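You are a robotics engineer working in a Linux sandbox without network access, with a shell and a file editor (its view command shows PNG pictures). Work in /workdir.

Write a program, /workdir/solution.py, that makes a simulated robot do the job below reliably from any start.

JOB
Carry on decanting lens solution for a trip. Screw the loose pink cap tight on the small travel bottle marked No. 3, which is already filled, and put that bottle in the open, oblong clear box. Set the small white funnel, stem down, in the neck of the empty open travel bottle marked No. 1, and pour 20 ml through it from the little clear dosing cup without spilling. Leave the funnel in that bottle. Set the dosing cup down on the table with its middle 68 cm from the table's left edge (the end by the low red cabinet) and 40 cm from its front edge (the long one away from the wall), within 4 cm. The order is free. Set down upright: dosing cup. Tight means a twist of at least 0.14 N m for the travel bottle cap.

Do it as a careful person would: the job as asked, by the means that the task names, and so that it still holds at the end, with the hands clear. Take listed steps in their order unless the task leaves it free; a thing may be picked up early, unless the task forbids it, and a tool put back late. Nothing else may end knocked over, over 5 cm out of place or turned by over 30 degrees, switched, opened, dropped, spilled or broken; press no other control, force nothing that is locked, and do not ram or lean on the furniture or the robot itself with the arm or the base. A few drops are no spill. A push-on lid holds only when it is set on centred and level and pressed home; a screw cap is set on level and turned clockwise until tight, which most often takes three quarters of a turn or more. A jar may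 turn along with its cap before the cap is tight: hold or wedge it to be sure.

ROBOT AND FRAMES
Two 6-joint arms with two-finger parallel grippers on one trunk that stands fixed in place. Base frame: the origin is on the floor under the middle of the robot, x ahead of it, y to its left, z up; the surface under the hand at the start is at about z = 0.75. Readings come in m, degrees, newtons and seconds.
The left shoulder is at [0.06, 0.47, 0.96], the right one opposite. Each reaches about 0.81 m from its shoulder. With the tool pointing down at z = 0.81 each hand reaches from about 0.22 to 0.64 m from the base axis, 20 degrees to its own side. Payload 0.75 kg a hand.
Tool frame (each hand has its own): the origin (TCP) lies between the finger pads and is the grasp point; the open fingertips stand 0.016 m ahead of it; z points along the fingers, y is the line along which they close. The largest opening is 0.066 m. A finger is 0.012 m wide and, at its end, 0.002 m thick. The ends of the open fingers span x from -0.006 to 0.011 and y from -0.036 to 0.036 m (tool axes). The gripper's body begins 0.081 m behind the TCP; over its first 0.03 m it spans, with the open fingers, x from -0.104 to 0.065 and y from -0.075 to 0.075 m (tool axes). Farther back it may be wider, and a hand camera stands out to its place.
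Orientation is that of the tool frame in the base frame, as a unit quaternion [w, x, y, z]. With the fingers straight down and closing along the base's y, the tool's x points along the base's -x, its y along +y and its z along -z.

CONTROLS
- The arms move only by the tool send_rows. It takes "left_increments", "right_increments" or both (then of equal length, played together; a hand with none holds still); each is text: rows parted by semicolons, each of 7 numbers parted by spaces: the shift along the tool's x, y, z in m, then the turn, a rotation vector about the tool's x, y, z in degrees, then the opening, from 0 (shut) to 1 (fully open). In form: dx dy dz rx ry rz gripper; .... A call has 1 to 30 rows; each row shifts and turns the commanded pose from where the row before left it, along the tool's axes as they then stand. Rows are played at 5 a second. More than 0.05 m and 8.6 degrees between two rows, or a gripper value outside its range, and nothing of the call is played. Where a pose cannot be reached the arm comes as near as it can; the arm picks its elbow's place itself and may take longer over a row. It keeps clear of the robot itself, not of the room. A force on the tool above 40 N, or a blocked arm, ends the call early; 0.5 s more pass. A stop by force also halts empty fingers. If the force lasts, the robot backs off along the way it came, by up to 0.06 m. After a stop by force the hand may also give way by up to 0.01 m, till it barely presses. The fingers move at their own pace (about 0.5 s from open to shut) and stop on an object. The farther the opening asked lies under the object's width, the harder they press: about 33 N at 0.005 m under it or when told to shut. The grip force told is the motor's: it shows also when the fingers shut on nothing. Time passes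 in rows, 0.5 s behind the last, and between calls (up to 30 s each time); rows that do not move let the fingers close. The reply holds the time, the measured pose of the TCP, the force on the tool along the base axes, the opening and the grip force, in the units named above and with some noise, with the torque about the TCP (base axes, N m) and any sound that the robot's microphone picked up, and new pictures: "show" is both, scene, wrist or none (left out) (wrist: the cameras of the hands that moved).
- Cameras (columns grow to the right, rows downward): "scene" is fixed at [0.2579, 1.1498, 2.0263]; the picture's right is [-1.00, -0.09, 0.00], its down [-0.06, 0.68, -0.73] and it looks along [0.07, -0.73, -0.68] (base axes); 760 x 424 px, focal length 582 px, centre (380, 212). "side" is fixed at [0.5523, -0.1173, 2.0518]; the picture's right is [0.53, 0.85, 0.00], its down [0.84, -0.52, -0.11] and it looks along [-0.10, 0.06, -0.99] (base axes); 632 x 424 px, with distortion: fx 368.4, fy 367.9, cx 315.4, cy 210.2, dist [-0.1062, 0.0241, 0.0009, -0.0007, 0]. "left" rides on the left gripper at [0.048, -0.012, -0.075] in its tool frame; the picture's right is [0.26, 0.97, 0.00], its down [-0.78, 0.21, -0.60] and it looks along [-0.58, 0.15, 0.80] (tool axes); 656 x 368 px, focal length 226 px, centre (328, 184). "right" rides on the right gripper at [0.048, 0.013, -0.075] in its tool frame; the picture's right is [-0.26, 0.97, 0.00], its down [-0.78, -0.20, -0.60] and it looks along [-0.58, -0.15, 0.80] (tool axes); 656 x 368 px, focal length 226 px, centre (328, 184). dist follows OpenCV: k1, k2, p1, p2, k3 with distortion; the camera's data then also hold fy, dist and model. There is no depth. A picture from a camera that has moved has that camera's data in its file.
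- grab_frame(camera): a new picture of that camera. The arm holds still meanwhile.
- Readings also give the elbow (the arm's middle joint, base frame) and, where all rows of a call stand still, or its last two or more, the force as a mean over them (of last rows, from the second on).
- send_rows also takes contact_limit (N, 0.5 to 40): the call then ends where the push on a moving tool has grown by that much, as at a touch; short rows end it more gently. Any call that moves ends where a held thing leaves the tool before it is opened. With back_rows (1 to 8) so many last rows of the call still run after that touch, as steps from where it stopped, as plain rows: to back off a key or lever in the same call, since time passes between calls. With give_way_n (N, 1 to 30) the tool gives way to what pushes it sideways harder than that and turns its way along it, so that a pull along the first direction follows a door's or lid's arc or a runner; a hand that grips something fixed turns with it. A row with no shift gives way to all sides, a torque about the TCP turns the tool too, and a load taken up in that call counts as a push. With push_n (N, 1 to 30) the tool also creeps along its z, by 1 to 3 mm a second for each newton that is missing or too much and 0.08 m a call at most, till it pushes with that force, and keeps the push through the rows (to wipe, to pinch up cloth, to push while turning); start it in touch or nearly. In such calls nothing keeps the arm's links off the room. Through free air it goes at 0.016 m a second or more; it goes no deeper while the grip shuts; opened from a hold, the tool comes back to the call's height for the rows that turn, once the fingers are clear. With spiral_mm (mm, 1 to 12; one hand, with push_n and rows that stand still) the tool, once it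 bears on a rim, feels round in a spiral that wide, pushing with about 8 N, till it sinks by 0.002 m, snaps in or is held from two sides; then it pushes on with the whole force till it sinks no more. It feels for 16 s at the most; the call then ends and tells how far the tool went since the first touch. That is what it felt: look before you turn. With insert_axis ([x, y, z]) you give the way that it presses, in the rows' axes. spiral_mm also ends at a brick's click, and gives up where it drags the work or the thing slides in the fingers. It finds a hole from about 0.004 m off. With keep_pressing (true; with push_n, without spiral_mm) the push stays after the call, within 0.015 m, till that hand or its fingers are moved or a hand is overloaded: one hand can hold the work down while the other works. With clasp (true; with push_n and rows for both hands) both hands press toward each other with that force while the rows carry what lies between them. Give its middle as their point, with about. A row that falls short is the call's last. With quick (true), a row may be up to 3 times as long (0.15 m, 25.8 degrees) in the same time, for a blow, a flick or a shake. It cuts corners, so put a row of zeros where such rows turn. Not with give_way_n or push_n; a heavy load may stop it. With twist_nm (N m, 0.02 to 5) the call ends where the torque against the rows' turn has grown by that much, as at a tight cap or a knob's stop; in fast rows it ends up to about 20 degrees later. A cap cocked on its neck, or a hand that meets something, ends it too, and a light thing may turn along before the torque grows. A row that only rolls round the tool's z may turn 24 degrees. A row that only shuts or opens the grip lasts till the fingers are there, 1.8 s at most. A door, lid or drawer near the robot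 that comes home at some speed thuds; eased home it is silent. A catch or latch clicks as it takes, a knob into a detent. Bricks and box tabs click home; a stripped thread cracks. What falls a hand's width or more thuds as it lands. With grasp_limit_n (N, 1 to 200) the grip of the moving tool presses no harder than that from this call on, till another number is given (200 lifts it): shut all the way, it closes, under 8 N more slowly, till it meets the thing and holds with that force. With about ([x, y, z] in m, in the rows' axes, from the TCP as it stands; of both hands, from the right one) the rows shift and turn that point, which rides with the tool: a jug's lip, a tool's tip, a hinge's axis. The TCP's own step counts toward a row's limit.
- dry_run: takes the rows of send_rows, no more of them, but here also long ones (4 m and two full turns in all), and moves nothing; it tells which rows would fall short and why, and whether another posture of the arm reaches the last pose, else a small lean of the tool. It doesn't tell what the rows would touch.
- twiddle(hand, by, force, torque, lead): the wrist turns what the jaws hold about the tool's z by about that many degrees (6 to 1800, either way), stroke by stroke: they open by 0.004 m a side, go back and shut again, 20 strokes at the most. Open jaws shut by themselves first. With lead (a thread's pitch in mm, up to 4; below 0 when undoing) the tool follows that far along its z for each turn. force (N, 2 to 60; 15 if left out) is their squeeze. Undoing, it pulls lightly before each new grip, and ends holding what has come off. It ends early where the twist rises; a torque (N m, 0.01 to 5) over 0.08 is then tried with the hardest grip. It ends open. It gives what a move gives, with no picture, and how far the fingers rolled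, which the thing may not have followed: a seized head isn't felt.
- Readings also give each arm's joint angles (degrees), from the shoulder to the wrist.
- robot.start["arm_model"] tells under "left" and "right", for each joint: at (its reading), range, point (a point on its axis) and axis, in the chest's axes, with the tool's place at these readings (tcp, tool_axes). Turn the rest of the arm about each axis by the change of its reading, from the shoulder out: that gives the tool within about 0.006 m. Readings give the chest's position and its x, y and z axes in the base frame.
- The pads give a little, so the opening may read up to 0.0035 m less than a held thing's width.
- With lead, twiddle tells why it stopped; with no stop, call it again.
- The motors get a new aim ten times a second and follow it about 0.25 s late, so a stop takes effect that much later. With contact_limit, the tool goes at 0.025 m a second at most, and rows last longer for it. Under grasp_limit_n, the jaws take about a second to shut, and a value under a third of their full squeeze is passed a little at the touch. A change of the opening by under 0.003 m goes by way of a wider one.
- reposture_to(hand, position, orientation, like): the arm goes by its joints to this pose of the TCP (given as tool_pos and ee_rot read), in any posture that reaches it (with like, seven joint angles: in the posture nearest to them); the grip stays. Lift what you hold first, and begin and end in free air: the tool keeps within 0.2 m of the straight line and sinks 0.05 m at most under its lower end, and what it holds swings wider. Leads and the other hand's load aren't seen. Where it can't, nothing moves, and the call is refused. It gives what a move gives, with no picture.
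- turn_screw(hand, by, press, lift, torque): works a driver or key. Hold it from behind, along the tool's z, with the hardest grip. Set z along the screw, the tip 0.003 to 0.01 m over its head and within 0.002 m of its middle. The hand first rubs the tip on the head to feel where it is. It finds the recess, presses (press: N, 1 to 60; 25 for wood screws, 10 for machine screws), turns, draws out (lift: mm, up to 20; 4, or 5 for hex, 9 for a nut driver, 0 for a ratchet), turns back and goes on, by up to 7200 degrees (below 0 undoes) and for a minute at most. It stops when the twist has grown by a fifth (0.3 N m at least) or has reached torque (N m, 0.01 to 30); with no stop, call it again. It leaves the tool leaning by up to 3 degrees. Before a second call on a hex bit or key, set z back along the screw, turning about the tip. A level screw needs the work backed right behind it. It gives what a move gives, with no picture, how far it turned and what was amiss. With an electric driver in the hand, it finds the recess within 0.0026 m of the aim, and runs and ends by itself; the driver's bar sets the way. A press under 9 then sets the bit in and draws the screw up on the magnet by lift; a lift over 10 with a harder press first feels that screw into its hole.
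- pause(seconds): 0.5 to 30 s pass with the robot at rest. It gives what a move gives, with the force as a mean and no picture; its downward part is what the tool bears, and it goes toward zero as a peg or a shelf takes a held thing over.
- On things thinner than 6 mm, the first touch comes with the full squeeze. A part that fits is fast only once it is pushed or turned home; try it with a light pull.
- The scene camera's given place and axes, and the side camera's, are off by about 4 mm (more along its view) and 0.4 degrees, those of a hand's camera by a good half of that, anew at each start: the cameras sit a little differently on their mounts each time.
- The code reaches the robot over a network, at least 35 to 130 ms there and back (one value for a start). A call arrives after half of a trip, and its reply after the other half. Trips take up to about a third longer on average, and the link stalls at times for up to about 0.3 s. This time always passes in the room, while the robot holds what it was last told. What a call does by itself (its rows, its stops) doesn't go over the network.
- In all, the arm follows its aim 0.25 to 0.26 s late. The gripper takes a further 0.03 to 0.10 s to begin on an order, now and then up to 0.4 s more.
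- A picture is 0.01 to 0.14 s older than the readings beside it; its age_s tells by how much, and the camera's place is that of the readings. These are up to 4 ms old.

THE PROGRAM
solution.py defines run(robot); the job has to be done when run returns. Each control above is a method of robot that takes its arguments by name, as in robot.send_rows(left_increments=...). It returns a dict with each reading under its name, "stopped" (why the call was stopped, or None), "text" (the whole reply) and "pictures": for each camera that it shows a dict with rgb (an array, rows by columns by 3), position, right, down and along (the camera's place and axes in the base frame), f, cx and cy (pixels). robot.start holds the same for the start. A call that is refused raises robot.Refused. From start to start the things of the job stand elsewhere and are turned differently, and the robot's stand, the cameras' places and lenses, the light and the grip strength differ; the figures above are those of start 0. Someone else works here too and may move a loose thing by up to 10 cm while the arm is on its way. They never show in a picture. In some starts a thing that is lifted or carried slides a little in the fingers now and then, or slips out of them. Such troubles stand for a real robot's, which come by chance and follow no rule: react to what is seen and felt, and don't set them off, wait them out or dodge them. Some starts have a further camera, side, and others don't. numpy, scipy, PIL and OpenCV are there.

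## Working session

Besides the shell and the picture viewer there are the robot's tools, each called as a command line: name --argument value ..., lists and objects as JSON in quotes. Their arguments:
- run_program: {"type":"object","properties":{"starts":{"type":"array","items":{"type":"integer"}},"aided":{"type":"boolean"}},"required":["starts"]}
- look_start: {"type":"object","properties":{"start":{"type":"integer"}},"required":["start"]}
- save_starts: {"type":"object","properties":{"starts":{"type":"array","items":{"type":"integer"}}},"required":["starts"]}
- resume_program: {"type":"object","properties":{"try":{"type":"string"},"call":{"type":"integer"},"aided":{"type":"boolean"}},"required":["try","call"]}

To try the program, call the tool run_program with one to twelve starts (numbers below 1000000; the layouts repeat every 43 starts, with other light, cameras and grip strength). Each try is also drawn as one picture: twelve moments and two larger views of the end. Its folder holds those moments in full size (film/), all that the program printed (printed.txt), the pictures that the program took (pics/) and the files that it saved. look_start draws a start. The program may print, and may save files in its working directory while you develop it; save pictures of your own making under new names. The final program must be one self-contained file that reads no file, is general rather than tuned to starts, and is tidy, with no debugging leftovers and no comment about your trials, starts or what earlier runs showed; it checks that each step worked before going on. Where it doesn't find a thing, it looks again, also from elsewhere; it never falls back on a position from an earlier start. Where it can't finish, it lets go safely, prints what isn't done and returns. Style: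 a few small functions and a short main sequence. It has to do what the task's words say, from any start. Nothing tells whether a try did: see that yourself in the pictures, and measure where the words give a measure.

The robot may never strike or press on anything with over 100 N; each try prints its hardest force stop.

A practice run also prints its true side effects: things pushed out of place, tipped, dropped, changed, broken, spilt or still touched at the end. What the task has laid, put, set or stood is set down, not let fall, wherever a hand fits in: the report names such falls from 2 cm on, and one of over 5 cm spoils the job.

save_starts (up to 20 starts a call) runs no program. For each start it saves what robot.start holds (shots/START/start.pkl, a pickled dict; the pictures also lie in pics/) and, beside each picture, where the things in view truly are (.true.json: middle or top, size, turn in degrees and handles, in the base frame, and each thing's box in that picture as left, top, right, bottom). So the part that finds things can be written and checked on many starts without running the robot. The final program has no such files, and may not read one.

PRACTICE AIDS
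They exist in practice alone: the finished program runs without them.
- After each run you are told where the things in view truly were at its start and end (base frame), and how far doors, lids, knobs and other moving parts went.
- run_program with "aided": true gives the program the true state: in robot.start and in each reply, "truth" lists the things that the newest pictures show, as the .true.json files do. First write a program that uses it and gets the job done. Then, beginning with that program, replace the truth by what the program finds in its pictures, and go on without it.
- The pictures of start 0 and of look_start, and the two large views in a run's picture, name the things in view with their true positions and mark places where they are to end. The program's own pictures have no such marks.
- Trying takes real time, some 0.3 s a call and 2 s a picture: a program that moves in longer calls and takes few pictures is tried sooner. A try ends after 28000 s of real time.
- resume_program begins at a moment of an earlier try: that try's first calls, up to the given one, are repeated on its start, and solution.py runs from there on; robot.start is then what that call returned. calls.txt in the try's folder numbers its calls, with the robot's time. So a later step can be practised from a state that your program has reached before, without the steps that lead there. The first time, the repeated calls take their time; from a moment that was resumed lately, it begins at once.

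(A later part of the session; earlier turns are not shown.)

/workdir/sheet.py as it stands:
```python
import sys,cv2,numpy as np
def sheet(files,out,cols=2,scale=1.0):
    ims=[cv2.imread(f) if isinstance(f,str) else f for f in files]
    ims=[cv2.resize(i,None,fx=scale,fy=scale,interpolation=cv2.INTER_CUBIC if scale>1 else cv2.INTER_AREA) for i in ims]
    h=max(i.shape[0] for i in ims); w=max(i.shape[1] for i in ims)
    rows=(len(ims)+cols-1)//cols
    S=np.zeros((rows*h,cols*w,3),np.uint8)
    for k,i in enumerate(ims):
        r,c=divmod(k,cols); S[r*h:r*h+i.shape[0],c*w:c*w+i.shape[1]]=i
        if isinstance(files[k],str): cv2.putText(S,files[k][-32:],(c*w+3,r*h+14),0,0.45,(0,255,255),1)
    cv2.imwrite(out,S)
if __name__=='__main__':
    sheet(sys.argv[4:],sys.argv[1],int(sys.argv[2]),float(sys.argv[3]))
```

View /workdir/v/a.png

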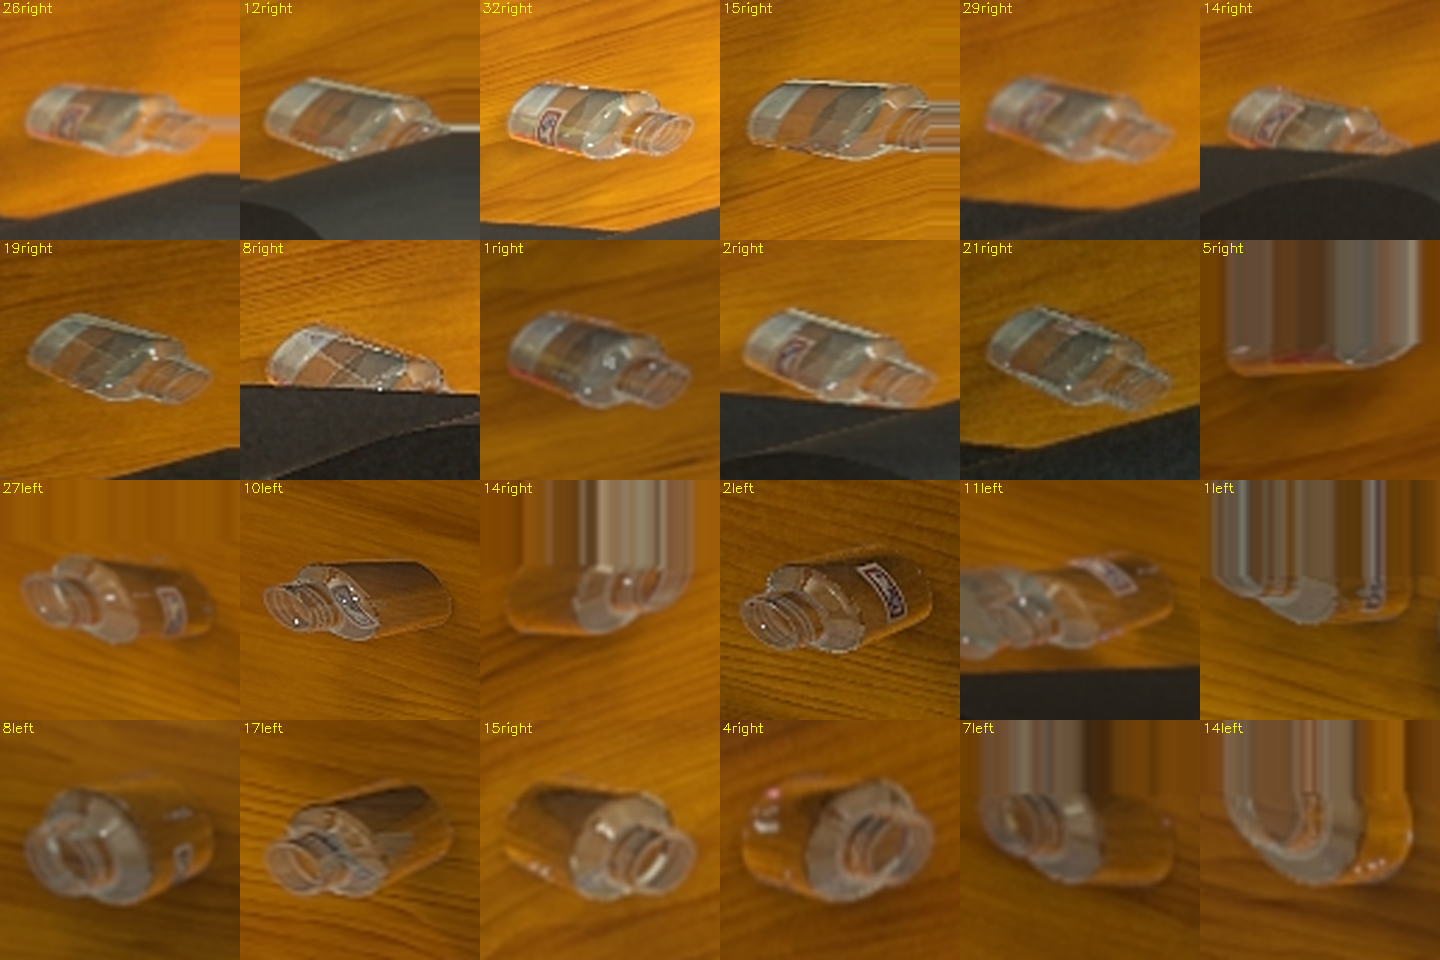

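View /workdir/v/b.png

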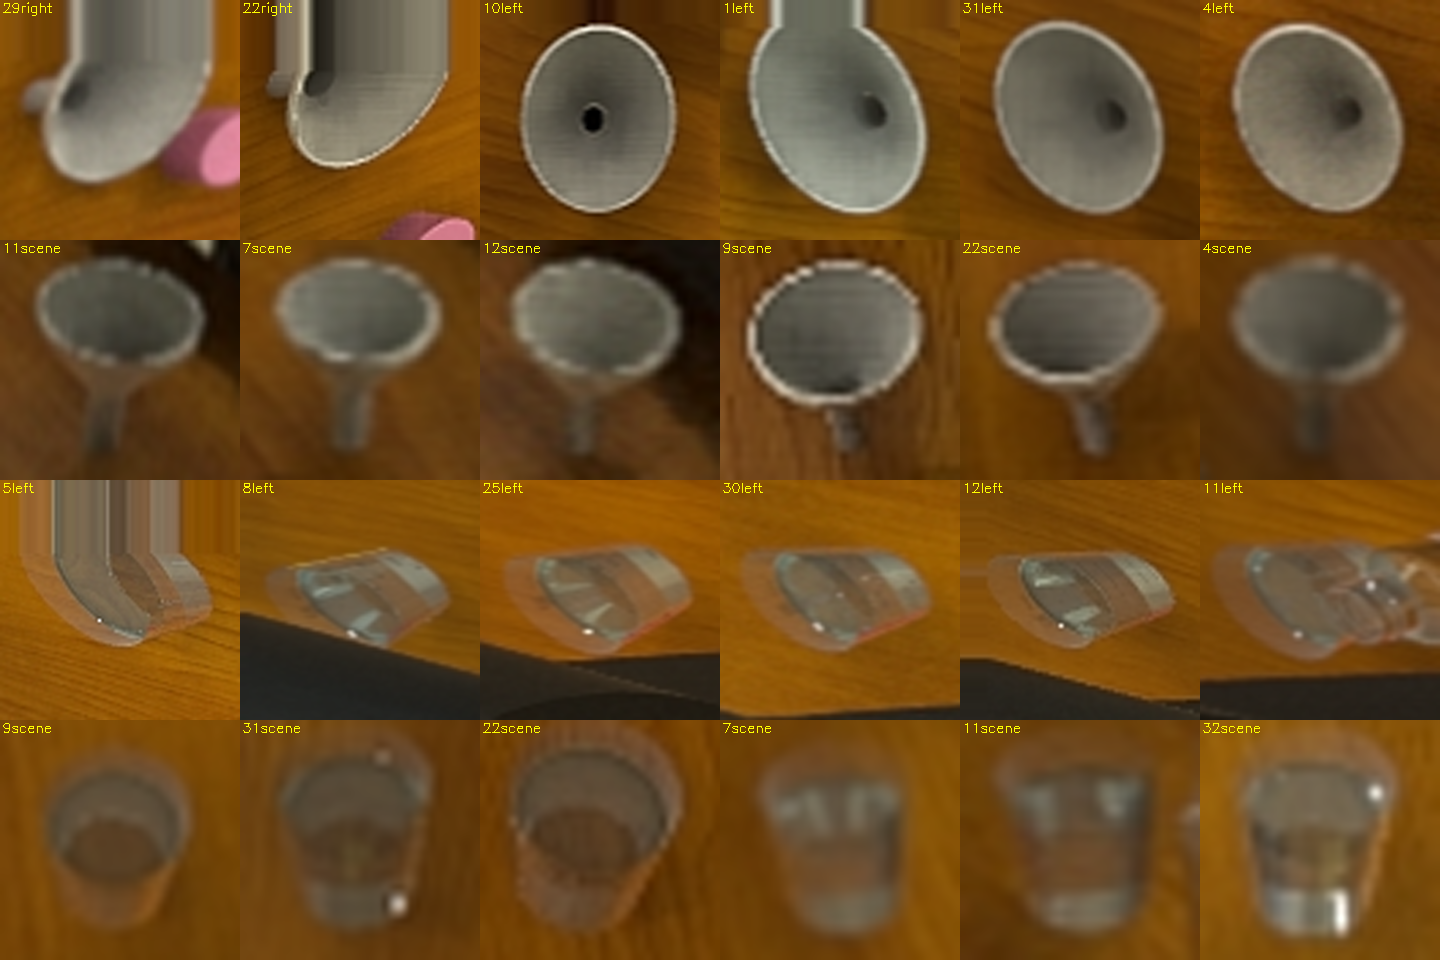

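```bash
cd /workdir; mkdir -p exp; cat > exp/lib0.py <<'E'
import numpy as np, pickle, cv2, os, time
from scipy.spatial.transform import Rotation as Rot
np.set_printoptions(precision=4, suppress=True, linewidth=160)
LOG=[]
def quat_R(q): return Rot.from_quat([q[1],q[2],q[3],q[0]]).as_matrix()
def R_quat(R):
    q=Rot.from_matrix(R).as_quat(); return [float(q[3]),float(q[0]),float(q[1]),float(q[2])]
def down(yaw=0.,tilt=0.,roll=0.):
    "fingers down, leaning forward by tilt toward heading yaw"
    return Rot.from_euler('ZYZ',[yaw,180-tilt,roll],degrees=True).as_matrix()
class Bot:
    def __init__(s,robot):
        s.r=robot; s.last=robot.start; s.grip={'left':1.,'right':1.}
        s.cmd={h:s.pose(h) for h in ('left','right')}
        s.keep(robot.start,'start')
    def keep(s,rep,tag):
        s.last=rep
        d={k:v for k,v in rep.items() if k!='pictures'}
        d['tag']=tag; d['cmd']={h:(p.copy(),R.copy()) for h,(p,R) in s.cmd.items()}
        d['pictures']={c:{k:(v if k!='rgb' else cv2.imencode('.png',v[...,::-1])[1]) for k,v in p.items()} for c,p in (rep.get('pictures') or {}).items()}
        LOG.append(d); return rep
    def save(s): pickle.dump(LOG,open('log.pkl','wb'))
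    def pose(s,h): return np.array(s.last[h+'_tool_pos']),quat_R(s.last[h+'_ee_rot'])
    def rows(s,h,p,R,step=0.03,ang=6.,grip=None,tail=0):
        p0,R0=s.cmd[h]; rv=Rot.from_matrix(R0.T@R).as_rotvec(degrees=True)
        n=int(max(1,np.ceil(np.linalg.norm(p-p0)/step),np.ceil(np.linalg.norm(rv)/ang)))
        if grip is not None: s.grip[h]=grip
        out=[]
        for i in range(n):
            Ri=R0@Rot.from_rotvec(rv*i/n,degrees=True).as_matrix()
            out.append([*(Ri.T@(p-p0)/n),*(rv/n),s.grip[h]])
        out+=[[0]*6+[s.grip[h]]]*tail
        return out
    def go(s,h,p,R=None,step=0.03,ang=6.,grip=None,tail=0,tag='',**kw):
        p=np.array(p,float); R=s.cmd[h][1] if R is None else R
        rows=s.rows(h,p,R,step,ang,grip,tail); s.cmd[h]=(p,R)
        for i in range(0,len(rows),30):
            rep=s.keep(s.r.send_rows(**{h+'_increments':';'.join(' '.join(f'{v:.6f}' for v in r) for r in rows[i:i+30])},**kw),tag)
        s.show(h,tag); return rep
    def show(s,h,tag=''):
        p,R=s.pose(h); pc,Rc=s.cmd[h]; L=s.last
        print(f"{L['t']:.1f} {tag} {h} p",p,'err mm',np.round((p-pc)*1e3,1),'deg',np.round(Rot.from_matrix(R@Rc.T).as_rotvec(degrees=True),1),'F',L[h+'_wrist_force'],'M',L[h+'_moment'],'gap',L[h+'_finger_gap'],L[h+'_finger_force'],'q',L[h+'_joint angles'],L['stopped'] or '')
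    def pic(s,c,tag=''):
        return s.keep(s.r.grab_frame(camera=c),tag)['pictures'][c]
    def thing(s,name,i=0):
        return [t for t in s.last['truth'] if t['name']==name][i]
E
cat > exp/e1.py <<'E'
def run(robot):
    b=Bot(robot)
    print(robot.start.keys()); print(robot.start.get('truth'))
    try:
        rep=b.go('right',b.cmd['right'][0],tail=2,tag='still'); print(rep['text']); print(rep.keys())
        b.go('right',[0.35,-0.25,0.95],down(),tag='a')
        b.go('right',[0.35,-0.25,0.95],down(),tail=4,tag='still')
        for i in range(6): b.go('right',b.cmd['right'][0]+[0.002,0,0],tag='+x')
        for i in range(8): b.go('right',b.cmd['right'][0]+[-0.002,0,0],tag='-x')
        for i in range(6): b.go('right',b.cmd['right'][0]+[0,0,0.002],tag='+z')
        for i in range(8): b.go('right',b.cmd['right'][0]+[0,0,-0.002],tag='-z')
        b.go('right',[0.42,-0.332,0.87],down(),tag='cup'); b.pic('right','cup')
        b.go('right',[0.443,-0.332,0.82],down(),tag='cup'); b.pic('right','cup')
        b.go('right',[0.443,-0.332,0.9],down(),tag='cup')
        b.go('right',[0.38,-0.35,0.83],down(20,60),tag='cupside'); b.pic('right','cupside'); b.pic('scene')
        b.go('right',[0.38,-0.35,0.95],down(20,60),tag='up')
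        b.go('left',[0.33,0.19,0.98],down(),tag='cap'); 
        b.go('left',[0.33,0.19,0.83],down(),tag='cap'); b.pic('left','cap')
        b.go('left',[0.33,0.19,0.92],down(),tag='cap');
        b.go('left',[0.454,0.057,0.92],down(),tag='fun'); b.pic('left','fun')
        b.go('left',[0.542,0.259,0.92],down(),tag='b3'); b.pic('left','b3')
        b.go('left',[0.542,0.259,0.87],down(),tag='b3'); b.pic('left','b3')
        b.go('left',[0.49,0.28,0.86],down(-24,60),tag='b3side'); rep=b.pic('left','b3side')
        print(b.last['text']); print(b.last['truth'])
        print(robot.dry_run(left_increments='0 0 0.4 0 0 0 1'))
    finally: b.save()
E
cat exp/lib0.py exp/e1.py > solution.py
```

```text
(no output)
```

run_program --starts '[0]' --aided true

```text
start 0: the program ran to its end; ended at 52 s after 53 calls; force stops 0; side effects: none; picture: runs/003_start0/film.png
truly, at the start (base frame, m): travel bottle middle [0.542, 0.259, 0.79], turned 51.0 degrees; travel box middle [0.586, -0.027, 0.78], turned 80.0 degrees; small funnel middle [0.454, 0.057, 0.778], turned 42.0 degrees; travel bottle middle [0.365, -0.044, 0.79], turned 59.0 degrees; dosing cup middle [0.443, -0.332, 0.771], turned -110.0 degrees; table top [0.615, -0.02, 0.75], turned -90.0 degrees; travel bottle cap middle [0.33, 0.19, 0.761], turned -90.0 degrees
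truly, at the end (base frame, m): travel bottle middle [0.542, 0.259, 0.79], turned 51.0 degrees; travel box middle [0.586, -0.027, 0.78], turned 80.0 degrees; small funnel middle [0.454, 0.057, 0.778], turned 42.0 degrees; travel bottle middle [0.365, -0.044, 0.79], turned 59.0 degrees; dosing cup middle [0.443, -0.332, 0.771], turned -110.0 degrees; table top [0.615, -0.02, 0.75], turned -90.0 degrees; travel bottle cap middle [0.33, 0.19, 0.761], turned -90.0 degrees; microfibre cloth middle [0.543, -0.592, 0.753], its own corners [[0.454, -0.51, 0.753], [0.461, -0.676, 0.753], [0.627, -0.672, 0.753], [0.621, -0.506, 0.753]], 100% lying open; lens case cap middle [0.746, -0.525, 0.783], turned -90.0 degrees; artificial flower pot middle [0.874, 0.294, 0.848], turned -90.0 degrees; lens case middle [0.746, -0.525, 0.768], turned -90.0 degrees; lens solution bottle middle [0.895, 0.198, 0.828], turned 94.0 degrees; lens solution bottle cap middle [0.895, 0.198, 0.902], turned 94.0 degrees; lens solution bottle flip lid middle [0.896, 0.197, 0.913], turned to -0.0 degrees (shut 0.0, open 150.0); travel bottle cap middle [0.83, 0.03, 0.761], turned -90.0 degrees
truly, parts that move: lens solution bottle flip lid turns from 0 (shut) to 150 (open) degrees: -0 at the start, -0 to -0 on the way, -0 at the end
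der); short by 0.133 m and 0.0 degrees; no clear posture reaches the last pose from here)', 'left hand would fall short': 'row 1 (row 1: joint 2 at its end (1 is at the shoulder); short by 0.133 m and 0.0 degrees; no clear posture reaches the last pose from here)', 'truth': [{'name': 'travel bottle', 'centre': [0.542, 0.259, 0.79], 'size': [0.034, 0.034, 0.08], 'yaw': 51.0, 'tilt': 0, 'foot_top_z': [0.75, 0.829]}, {'name': 'travel box', 'centre': [0.586, -0.027, 0.78], 'size': [0.162, 0.09, 0.061], 'yaw': 80.0, 'tilt': 0, 'foot_top_z': [0.75, 0.811]}, {'name': 'small funnel', 'centre': [0.454, 0.057, 0.778], 'size': [0.051, 0.051, 0.056], 'yaw': 42.0, 'tilt': 0, 'foot_top_z': [0.75, 0.806]}, {'name': 'travel bottle', 'centre': [0.365, -0.044, 0.79], 'size': [0.034, 0.034, 0.08], 'yaw': 59.0, 'tilt': 0, 'foot_top_z': [0.75, 0.829]}, {'name': 'dosing cup', 'centre': [0.443, -0.332, 0.771], 'size': [0.041, 0.041, 0.042], 'yaw': -110.0, 'tilt': 0, 'foot_top_z': [0.75, 0.792]}, {'name': 'table', 'top': [0.615, -0.02, 0.75], 'size': [0.86, 0.38], 'yaw': -90.0}, {'name': 'travel bottle cap', 'centre': [0.33, 0.19, 0.761], 'size': [0.026, 0.026, 0.022], 'yaw': -90.0, 'tilt': 0, 'foot_top_z': [0.75, 0.772]}, {'name': 'microfibre cloth', 'centre': [0.543, -0.592, 0.753], 'corners': [[0.627, -0.672, 0.753], [0.621, -0.506, 0.753], [0.454, -0.51, 0.753], [0.461, -0.676, 0.753]], 'top_z': 0.755, 'own_corners': [[0.454, -0.51, 0.753], [0.461, -0.676, 0.753], [0.627, -0.672, 0.753], [0.621, -0.506, 0.753]], 'lies_open': 1.0}, {'name': 'lens case cap', 'centre': [0.746, -0.525, 0.783], 'size': [0.038, 0.038, 0.012], 'yaw': -90.0, 'tilt': 0, 'foot_top_z': [0.777, 0.789]}, {'name': 'artificial flower pot', 'centre': [0.874, 0.294, 0.848], 'size': [0.18, 0.14, 0.196], 'yaw': -90.0, 'tilt':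 0, 'foot_top_z': [0.75, 0.946]}, {'name': 'lens solution bottle', 'centre': [0.895, 0.198, 0.828], 'size': [0.067, 0.067, 0.157], 'yaw': 94.0, 'tilt': 0, 'foot_top_z': [0.75, 0.907]}, {'name': 'lens solution bottle cap', 'centre': [0.895, 0.198, 0.902], 'size': [0.028, 0.028, 0.018], 'yaw': 94.0, 'tilt': 0, 'foot_top_z': [0.893, 0.91]}, {'name': 'lens solution bottle flip lid', 'centre': [0.896, 0.197, 0.913], 'moves': 'turns', 'axis': [-0.95, -0.33, 0.0], 'pivot': [0.891, 0.211, 0.911], 'now': -0.0, 'shut_open': [0.0, 150.0]}, {'name': 'travel bottle cap', 'centre': [0.83, 0.03, 0.761], 'size': [0.026, 0.026, 0.022], 'yaw': -90.0, 'tilt': 0, 'foot_top_z': [0.75, 0.772]}], 'pictures': {}}
```

```bash
cd /workdir; ls runs/003_start0 runs/003_start0/*/; cut -c1-260 runs/003_start0/printed.txt; head -5 runs/003_start0/calls.txt | cut -c1-300
```

```text
runs/003_start0:
calls.txt
film
film.png
log.pkl
pics
printed.txt
solution.py

runs/003_start0/film/:
00_0s.png
01_5s.png
02_11s.png
03_16s.png
04_22s.png
05_29s.png
06_29s.png
07_34s.png
08_40s.png
09_45s.png
10_51s.png
11_52s.png

runs/003_start0/pics/:
000_left.json
000_left.png
000_right.json
000_right.png
000_scene.json
000_scene.png
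000_side.json
000_side.png
038_right.json
038_right.png
040_right.json
040_right.png
043_right.json
043_right.png
044_scene.json
044_scene.png
049_left.json
049_left.png
053_left.json
053_left.png
055_left.json
055_left.png
057_left.json
057_left.png
060_left.json
060_left.png
dict_keys(['stopped', 'text', 't', 'left_tool_pos', 'left_ee_rot', 'left_wrist_force', 'left_moment', 'left_finger_gap', 'left_finger_force', 'left_joint angles', 'left_elbow', 'right_tool_pos', 'right_ee_rot', 'right_wrist_force', 'right_moment', 'right_finge
[{'name': 'travel bottle', 'centre': [0.542, 0.259, 0.79], 'size': [0.034, 0.034, 0.08], 'yaw': 51.0, 'tilt': 0, 'foot_top_z': [0.75, 0.829]}, {'name': 'travel box', 'centre': [0.586, -0.027, 0.78], 'size': [0.162, 0.09, 0.061], 'yaw': 80.0, 'tilt': 0, 'foot_t
1.2 still right p [ 0.3295 -0.1288  1.0353] err mm [ 0.   0.  -0.1] deg [0. 0. 0.] F [3.4, 3.3, 3.5] M [-0.22, 0.21, -0.03] gap 0.066 0.1 q [51.7, 15.4, 0.0, 74.3, 0.0, 91.0, 51.5] 
t: 1.2
left_tool_pos: [0.3225, 0.7231, 1.0623]
left_ee_rot: [-0.013, -0.001, 1.0, -0.014]
left_wrist_force: [1.7, 1.3, 2.5]
left_mean force: [1.64, 1.21, 1.93]
left_moment: [-0.08, 0.24, 0.01]
left_finger_gap: 0.066
left_finger_force: 0.1
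left_joint angles: [-44.0, 2.4, 0.0, 86.7, 0.1, 93.1, -44.0]
left_elbow: [0.112, 0.52, 1.2569]
right_tool_pos: [0.3295, -0.1288, 1.0353]
right_ee_rot: [-0.004, -0.001, 1.0, -0.005]
right_wrist_force: [3.4, 3.3, 3.5]
right_mean force: [3.22, 3.66, 3.17]
right_moment: [-0.22, 0.21, -0.03]
right_finger_gap: 0.066
right_finger_force: 0.1
right_joint angles: [51.7, 15.4, 0.0, 74.3, 0.0, 91.0, 51.5]
right_elbow: [0.1449, -0.362, 1.233]
right joints allow a turn about the tool's z of: [120.0, -220.0]
chest position: [-0.0, -0.0, 0.96]
chest axes: [[1.0, 0.0, 0.0], [0.0, 1.0, 0.0], [0.0, 0.0, 1.0]]
dict_keys(['stopped', 'text', 't', 'left_tool_pos', 'left_ee_rot', 'left_wrist_force', 'left_mean force', 'left_moment', 'left_finger_gap', 'left_finger_force', 'left_joint angles', 'left_elbow', 'right_tool_pos', 'right_ee_rot', 'right_wrist_force', 'right_me
2.8 a right p [ 0.3504 -0.2491  0.9437] err mm [ 0.4  0.9 -6.3] deg [-0.5  1.  -0.1] F [12.9, 9.9, 0.5] M [-0.3, 0.26, 0.01] gap 0.066 0.0 q [37.1, 5.7, 0.0, 105.6, 0.3, 69.8, 37.1] 
4.4 still right p [ 0.3503 -0.2497  0.943 ] err mm [ 0.3  0.3 -7. ] deg [-0.3  1.  -0.1] F [12.3, 10.7, 0.0] M [-0.35, 0.31, -0.02] gap 0.066 0.1 q [37.1, 5.6, 0.0, 105.8, 0.3, 69.6, 37.0] 
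5.2 +x right p [ 0.3506 -0.2507  0.9434] err mm [-1.4 -0.7 -6.6] deg [-0.3  0.9 -0.1] F [7.6, 7.0, -1.2] M [-0.32, 0.24, 0.01] gap 0.066 0.0 q [36.9, 5.6, 0.0, 105.9, 0.3, 69.6, 36.9] 
6.0 +x right p [ 0.3517 -0.2515  0.9439] err mm [-2.3 -1.5 -6.1] deg [-0.2  0.9 -0.1] F [-2.7, -1.7, -7.0] M [0.0, -0.19, 0.04] gap 0.066 0.0 q [36.7, 5.6, 0.0, 105.8, 0.3, 69.6, 36.7] 
6.8 +x right p [ 0.3541 -0.2506  0.9462] err mm [-1.9 -0.6 -3.8] deg [-0.1  0.5 -0.2] F [-5.9, -2.0, -6.8] M [0.23, -0.42, 0.0] gap 0.066 0.1 q [36.6, 5.6, 0.0, 105.3, 0.3, 69.6, 36.6] 
7.6 +x right p [ 0.3558 -0.251   0.9472] err mm [-2.2 -1.  -2.8] deg [ 0.1  0.3 -0.2] F [-7.6, -4.4, -6.3] M [0.13, -0.35, -0.01] gap 0.066 0.1 q [36.4, 5.5, 0.0, 105.1, 0.3, 69.6, 36.4] 
8.4 +x right p [ 0.3574 -0.251   0.9485] err mm [-2.6 -1.  -1.5] deg [ 0.2  0.2 -0.2] F [-7.6, -5.5, -5.7] M [0.16, -0.37, 0.0] gap 0.066 0.1 q [36.2, 5.5, 0.0, 104.8, 0.3, 69.7, 36.2] 
9.2 +x right p [ 0.3603 -0.2501  0.9515] err mm [-1.7 -0.1  1.5] deg [ 0.5 -0.2 -0.2] F [-10.8, -7.4, -4.0] M [0.2, -0.44, -0.03] gap 0.066 0.2 q [36.1, 5.6, 0.0, 104.2, 0.3, 69.8, 36.1] 
10.0 -x right p [ 0.3606 -0.2503  0.9519] err mm [ 0.6 -0.3  1.9] deg [ 0.5 -0.2 -0.2] F [-3.0, -2.2, -1.1] M [0.13, -0.26, 0.04] gap 0.066 0.0 q [36.0, 5.6, 0.0, 104.1, 0.3, 69.9, 36.0] 
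10.8 -x right p [ 0.3605 -0.2503  0.9518] err mm [ 2.5 -0.3  1.8] deg [ 0.5 -0.2 -0.2] F [5.7, 3.4, 2.1] M [-0.02, -0.11, 0.02] gap 0.066 0.1 q [36.0, 5.6, 0.0, 104.1, 0.3, 69.9, 36.0] 
11.6 -x right p [ 0.358  -0.2495  0.9506] err mm [2.  0.5 0.6] deg [ 0.3  0.  -0.1] F [6.9, 5.2, 2.4] M [-0.07, 0.01, 0.02] gap 0.066 0.0 q [36.3, 5.6, 0.0, 104.4, 0.3, 69.9, 36.3] 
12.4 -x right p [ 0.3563 -0.2498  0.9492] err mm [ 2.3  0.2 -0.8] deg [ 0.1  0.3 -0.1] F [7.9, 4.6, 2.2] M [-0.2, 0.2, 0.05] gap 0.066 0.1 q [36.4, 5.6, 0.0, 104.7, 0.3, 69.9, 36.4] 
13.2 -x right p [ 0.3543 -0.2494  0.9481] err mm [ 2.3  0.6 -1.9] deg [ 0.   0.5 -0.1] F [9.7, 6.8, 1.6] M [-0.19, 0.21, 0.09] gap 0.066 0.0 q [36.7, 5.6, 0.0, 105.0, 0.3, 69.9, 36.6] 
14.1 -x right p [ 0.352  -0.2498  0.946 ] err mm [ 2.   0.2 -4. ] deg [-0.3  0.8 -0. ] F [12.9, 8.9, 0.9] M [-0.31, 0.33, 0.05] gap 0.066 0.0 q [36.9, 5.5, 0.0, 105.4, 0.3, 69.9, 36.7] 
14.8 -x right p [ 0.3495 -0.2495  0.9447] err mm [ 1.5  0.5 -5.3] deg [-0.5  1.  -0. ] F [13.9, 9.3, -0.2] M [-0.33, 0.33, 0.04] gap 0.066 0.1 q [37.1, 5.5, 0.0, 105.7, 0.3, 69.8, 37.0] 
15.7 -x right p [ 0.3475 -0.2495  0.9447] err mm [ 1.5  0.5 -5.3] deg [-0.5  1.  -0. ] F [13.6, 9.8, 0.2] M [-0.32, 0.3, 0.07] gap 0.066 0.0 q [37.3, 5.2, 0.0, 106.1, 0.3, 69.7, 37.2] 
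16.5 +z right p [ 0.3474 -0.2492  0.946 ] err mm [ 1.4  0.8 -6. ] deg [-0.3  0.8 -0. ] F [11.8, 8.3, -2.0] M [0.0, -0.07, 0.06] gap 0.066 0.0 q [37.4, 5.0, 0.0, 106.1, 0.3, 69.7, 37.3] 
17.3 +z right p [ 0.3467 -0.2496  0.9467] err mm [ 0.7  0.4 -7.3] deg [-0.3  0.9 -0. ] F [7.2, 5.0, -4.8] M [0.24, -0.37, 0.04] gap 0.066 0.1 q [37.4, 4.8, 0.0, 106.1, 0.3, 69.9, 37.3] 
18.1 +z right p [ 0.3457 -0.2502  0.9475] err mm [-0.3 -0.2 -8.5] deg [-0.5  1.1 -0. ] F [4.4, 2.3, -8.1] M [0.27, -0.37, 0.04] gap 0.066 0.1 q [37.4, 4.7, 0.0, 106.1, 0.3, 70.3, 37.3] 
18.9 +z right p [ 0.345  -0.2509  0.9482] err mm [-1.  -0.9 -9.8] deg [-0.6  1.3 -0. ] F [1.5, 0.3, -9.9] M [0.26, -0.42, 0.05] gap 0.066 0.1 q [37.4, 4.7, 0.0, 106.1, 0.3, 70.7, 37.3] 
19.7 +z right p [ 0.3449 -0.2507  0.9499] err mm [ -1.1  -0.7 -10.1] deg [-0.6  1.3 -0. ] F [1.3, 0.0, -9.5] M [0.28, -0.36, 0.05] gap 0.066 0.1 q [37.4, 4.6, 0.0, 105.8, 0.3, 71.0, 37.3] 
20.5 +z right p [ 0.3444 -0.2508  0.9528] err mm [-1.6 -0.8 -9.2] deg [-0.6  1.3 -0. ] F [0.4, 0.4, -9.3] M [0.23, -0.42, 0.03] gap 0.066 0.0 q [37.4, 4.3, 0.0, 105.7, 0.3, 71.4, 37.3] 
21.3 -z right p [ 0.3445 -0.2507  0.9531] err mm [-1.5 -0.7 -6.9] deg [-0.6  1.3 -0. ] F [4.6, 2.8, -4.2] M [-0.19, 0.23, 0.02] gap 0.066 0.0 q [37.4, 4.3, 0.0, 105.6, 0.3, 71.4, 37.3] 
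22.1 -z right p [ 0.3451 -0.2503  0.953 ] err mm [-0.9 -0.3 -5. ] deg [-0.3  1.  -0. ] F [7.7, 5.0, -0.9] M [-0.31, 0.33, 0.02] gap 0.066 0.1 q [37.4, 4.2, 0.0, 105.6, 0.3, 71.2, 37.3] 
22.9 -z right p [ 0.3462 -0.2497  0.9531] err mm [ 0.2  0.3 -2.9] deg [-0.2  0.8 -0. ] F [8.4, 7.7, 0.9] M [-0.29, 0.36, 0.04] gap 0.066 0.1 q [37.4, 4.2, 0.0, 105.6, 0.3, 70.9, 37.3] 
23.7 -z right p [ 0.3468 -0.2491  0.9531] err mm [ 0.8  0.9 -0.9] deg [0.  0.5 0. ] F [8.4, 7.1, 3.4] M [-0.29, 0.33, 0.01] gap 0.066 0.1 q [37.4, 4.2, 0.0, 105.7, 0.3, 70.5, 37.3] 
24.5 -z right p [ 0.3472 -0.2488  0.9521] err mm [1.2 1.2 0.1] deg [0.1 0.3 0. ] F [8.2, 4.7, 4.2] M [-0.3, 0.35, 0.06] gap 0.066 0.0 q [37.4, 4.2, 0.0, 105.8, 0.3, 70.1, 37.3] 
25.3 -z right p [ 0.3466 -0.2493  0.9502] err mm [0.6 0.7 0.2] deg [0.1 0.3 0. ] F [8.3, 6.3, 3.7] M [-0.35, 0.33, 0.02] gap 0.066 0.1 q [37.4, 4.2, 0.0, 106.3, 0.3, 69.8, 37.3] 
26.1 -z right p [ 0.3471 -0.2491  0.9494] err mm [1.1 0.9 1.4] deg [0.2 0.2 0. ] F [7.1, 5.3, 3.9] M [-0.32, 0.31, -0.02] gap 0.066 0.0 q [37.4, 4.2, 0.0, 106.4, 0.3, 69.4, 37.3] 
26.9 -z right p [ 0.3464 -0.2496  0.9473] err mm [0.4 0.4 1.3] deg [0.2 0.2 0. ] F [6.9, 4.9, 5.4] M [-0.32, 0.34, 0.05] gap 0.066 0.1 q [37.4, 4.2, 0.0, 106.9, 0.3, 69.0, 37.3] 
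28.6 cup right p [ 0.416  -0.3301  0.8724] err mm [-4.   1.9  2.4] deg [ 0.5  0.3 -0.1] F [-12.9, -4.6, 1.3] M [-0.23, 0.39, 0.04] gap 0.066 0.0 q [21.2, 14.3, 0.0, 108.8, 0.6, 57.1, 20.9] 
29.6 cup right p [ 0.4394 -0.3307  0.8232] err mm [-3.6  1.3  3.2] deg [ 0.5  0.3 -0.1] F [-12.8, -3.6, 3.1] M [-0.2, 0.37, 0.03] gap 0.066 0.1 q [19.9, 23.1, 0.0, 106.2, 0.8, 51.0, 19.5] 
31.0 cup right p [ 0.439  -0.3324  0.8867] err mm [ -4.   -0.4 -13.3] deg [ 0.1  1.8 -0.2] F [-1.8, 0.7, -8.2] M [0.17, -0.32, -0.06] gap 0.066 0.1 q [19.6, 17.2, 0.0, 101.2, 0.8, 63.3, 19.4] 
33.2 cupside right p [ 0.4056 -0.3427  0.8539] err mm [25.6  7.3 23.9] deg [-3.9 25.1 -7.8] F [13.1, 4.0, -4.4] M [-0.37, 0.12, -0.25] gap 0.066 0.0 q [22.2, 2.7, 0.0, 140.2, -57.3, 4.4, 67.8] 
35.4 up right p [ 0.4524 -0.337   0.9546] err mm [72.4 13.   4.6] deg [-4.1 25.5 -7.3] F [1.2, 1.4, -10.6] M [0.05, -0.34, 0.04] gap 0.066 0.0 q [19.6, -4.0, 0.0, 122.8, -4.1, 26.9, 11.7] 
39.7 cap left p [0.3269 0.1964 0.976 ] err mm [-3.1  6.4 -4. ] deg [ 0.9 -0.2  0. ] F [-8.2, 9.6, -2.1] M [0.06, 0.25, 0.03] gap 0.066 0.0 q [46.1, 6.6, 0.0, 97.9, -0.7, 76.0, 46.3] 
41.5 cap left p [0.331  0.1925 0.831 ] err mm [1.  2.5 1. ] deg [ 0.6 -0.3 -0.2] F [1.5, -2.1, 6.0] M [0.21, 0.33, 0.09] gap 0.066 0.1 q [46.0, 19.8, 0.0, 109.8, -0.8, 50.6, 46.3] 
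43.0 cap left p [0.3281 0.1963 0.9022] err mm [ -1.9   6.3 -17.8] deg [2.3 1.  0. ] F [2.2, -0.2, -8.5] M [-0.28, -0.34, 0.0] gap 0.066 0.0 q [46.0, 12.9, 0.0, 104.3, -0.9, 65.2, 46.3] 
45.3 fun left p [0.453  0.0608 0.9126] err mm [-1.   3.8 -7.4] deg [ 1.1 -0.1 -0.1] F [-19.7, 20.2, -4.3] M [-0.25, -0.31, -0.01] gap 0.066 0.0 q [46.5, 50.8, 0.0, 37.4, -0.8, 92.6, 46.3] 
47.6 b3 left p [0.5407 0.2594 0.8976] err mm [ -1.3   0.4 -22.4] deg [1.9 2.2 0. ] F [24.5, -10.8, -0.3] M [0.14, 0.41, 0.05] gap 0.066 0.1 q [24.0, 40.2, 0.0, 60.0, -0.8, 82.5, 24.1] 
48.8 b3 left p [0.5387 0.2605 0.862 ] err mm [-3.3  1.5 -8. ] deg [ 1.3  0.8 -0.1] F [11.1, -4.8, 2.8] M [0.14, 0.36, 0.05] gap 0.066 0.1 q [24.0, 40.5, 0.0, 66.5, -0.8, 74.3, 24.0] 
51.5 b3side left p [0.5042 0.2768 0.8481] err mm [ 14.2  -3.2 -11.9] deg [ 5.4 18.7  6.6] F [11.7, -7.0, -8.1] M [0.33, 0.03, 0.34] gap 0.066 0.0 q [25.2, 19.2, 0.0, 119.0, -72.1, 4.3, 79.2] 
taken
[{'name': 'travel bottle', 'centre': [0.542, 0.259, 0.79], 'size': [0.034, 0.034, 0.08], 'yaw': 51.0, 'tilt': 0, 'foot_top_z': [0.75, 0.829]}, {'name': 'travel box', 'centre': [0.586, -0.027, 0.78], 'size': [0.162, 0.09, 0.061], 'yaw': 80.0, 'tilt': 0, 'foot_t
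{'stopped': None, 'text': 'left hand would fall short: row 1 (row 1: joint 2 at its end (1 is at the shoulder); short by 0.133 m and 0.0 degrees; no clear posture reaches the last pose from here)', 'left hand would fall short': 'row 1 (row 1: joint 2 at its en
1 1.2 s send_rows
2 2.8 s send_rows
3 4.4 s send_rows
4 5.2 s send_rows
5 6.0 s send_rows
```

```bash
cd /workdir; python3 sheet.py v/a.png 3 1 $(ls runs/003_start0/pics/*.png | grep -v 000_)
```

```text
(no output)
```

View /workdir/v/a.png

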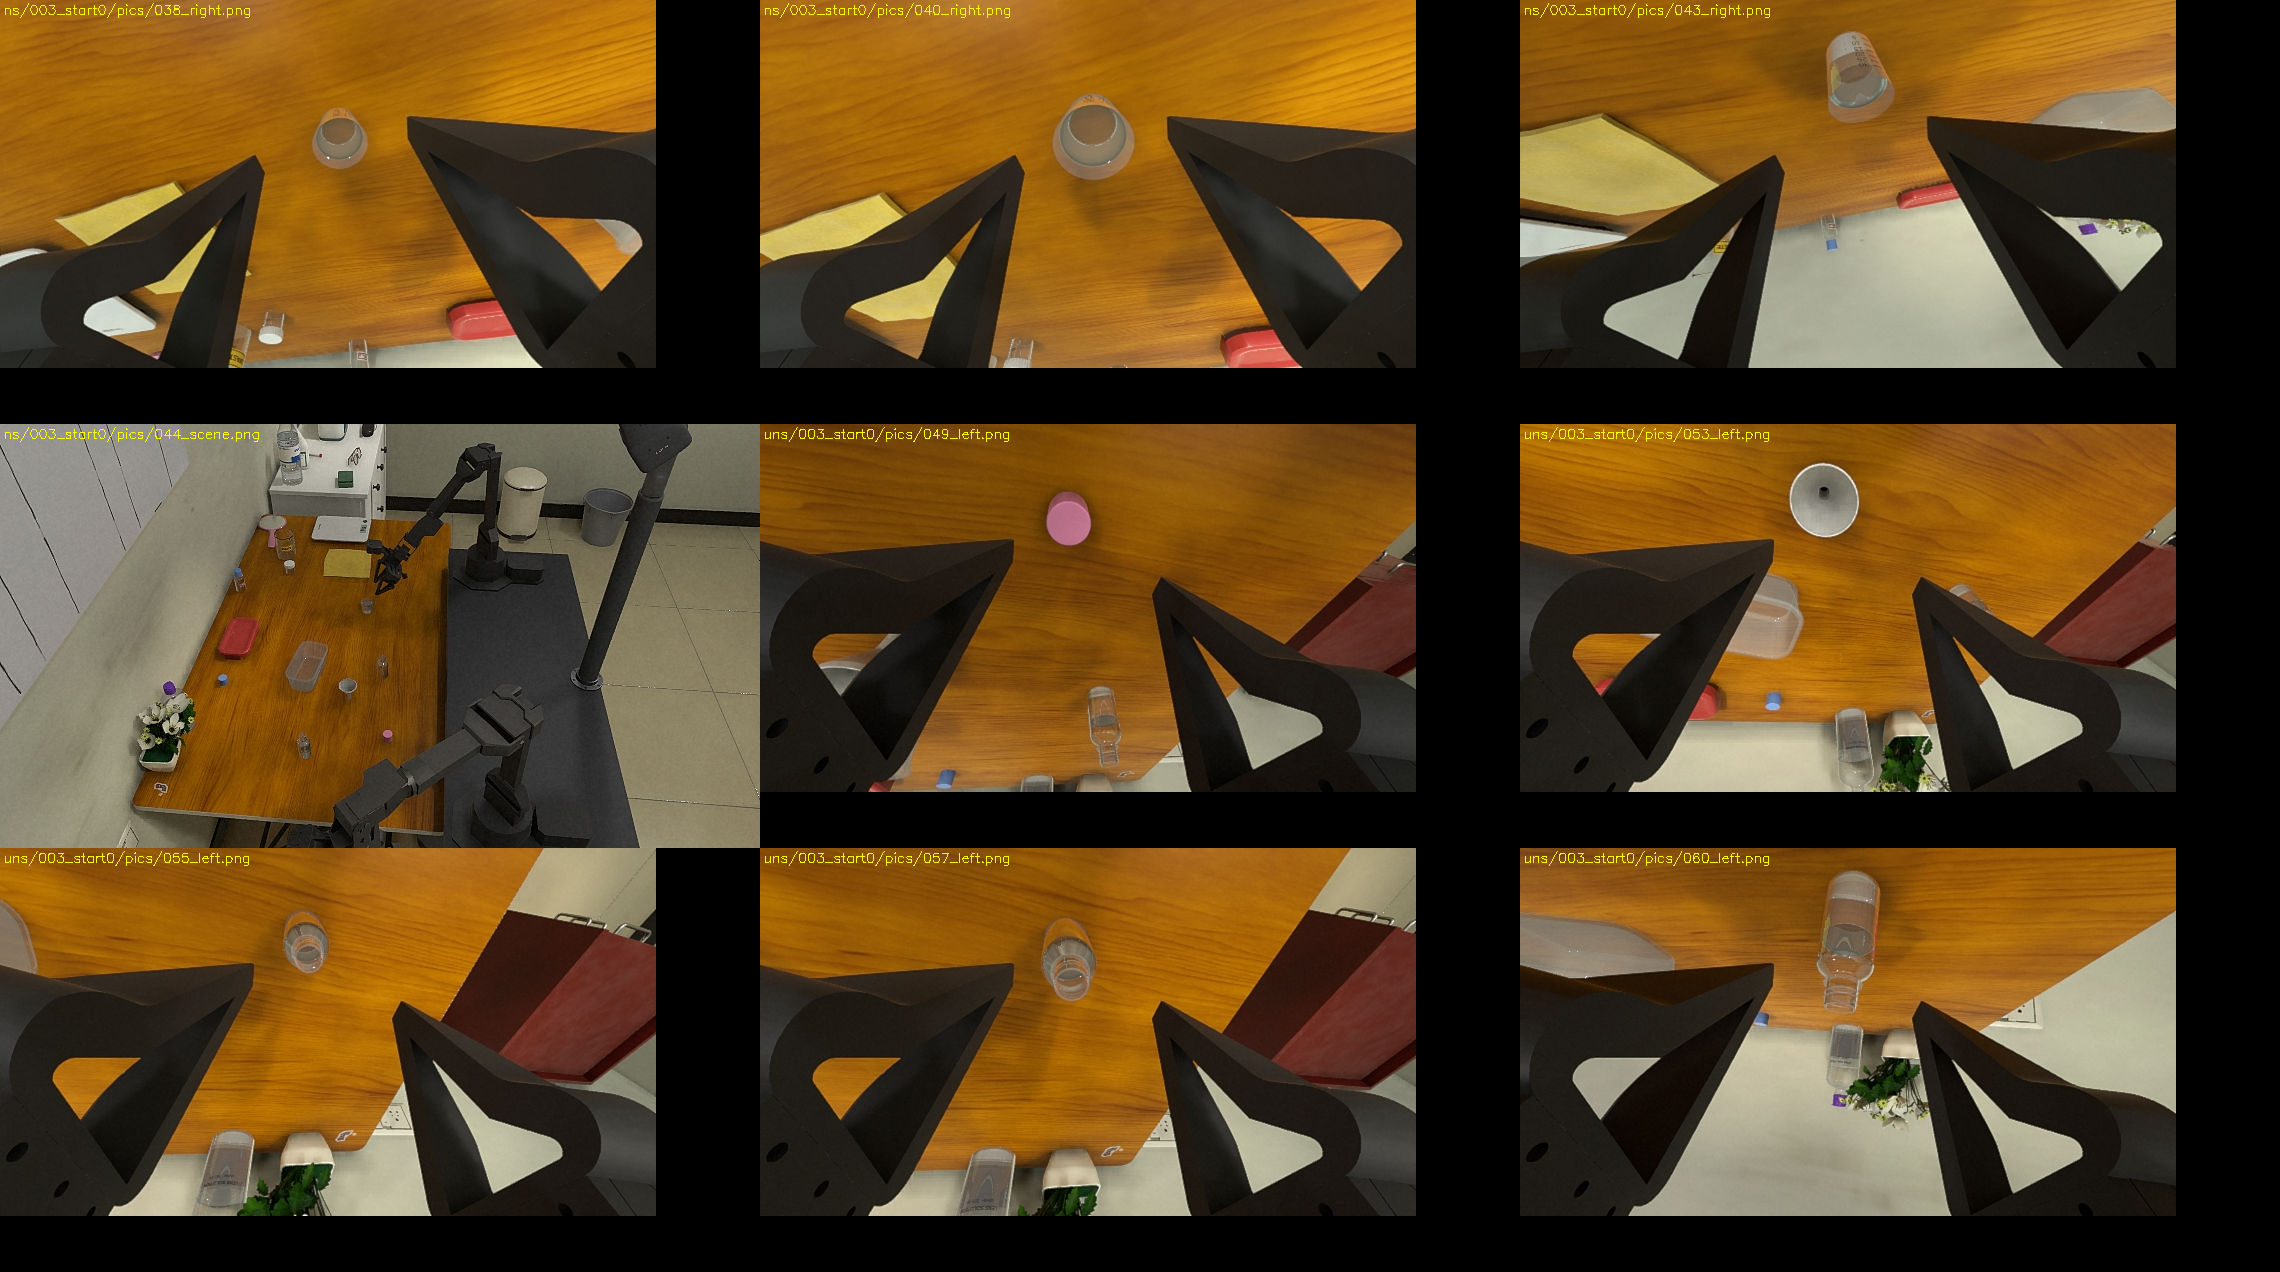

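```bash
cd /workdir; cat > t1.py <<'E'
import cv2,numpy as np
from sheet import sheet
P='runs/003_start0/pics/'
out=[]
for f,c,h in [('040_right',(333,137),60),('043_right',(338,78),60),('057_left',(308,112),60),('060_left',(328,92),80)]:
    im=cv2.imread(P+f+'.png'); p=cv2.getRectSubPix(im,(2*h,2*h),c)
    z=lambda x: cv2.resize(x,(400,400),interpolation=cv2.INTER_CUBIC)
    b,g,r=[p[...,i].astype(float) for i in range(3)]
    gr=lambda x: cv2.cvtColor(np.clip(x,0,255).astype(np.uint8),cv2.COLOR_GRAY2BGR)
    out+=[z(p),z(gr(b*2.2)),z(gr((0.3*r+0.59*g+0.11*b-50)*2.2))]
    print(p[2,2],p[-2,2],p[2,-2])
sheet(out[0::3]+out[1::3]+out[2::3],'v/a.png',4)
E
python3 t1.py
```

```text
[ 15  98 160] [  9  98 157] [  6 108 169]
[ 10  79 128] [ 16  97 153] [ 12  97 153]
[  5  86 145] [  7  66 113] [ 13  90 158]
[  7  71 122] [ 66 115 161] [  7  80 141]
```

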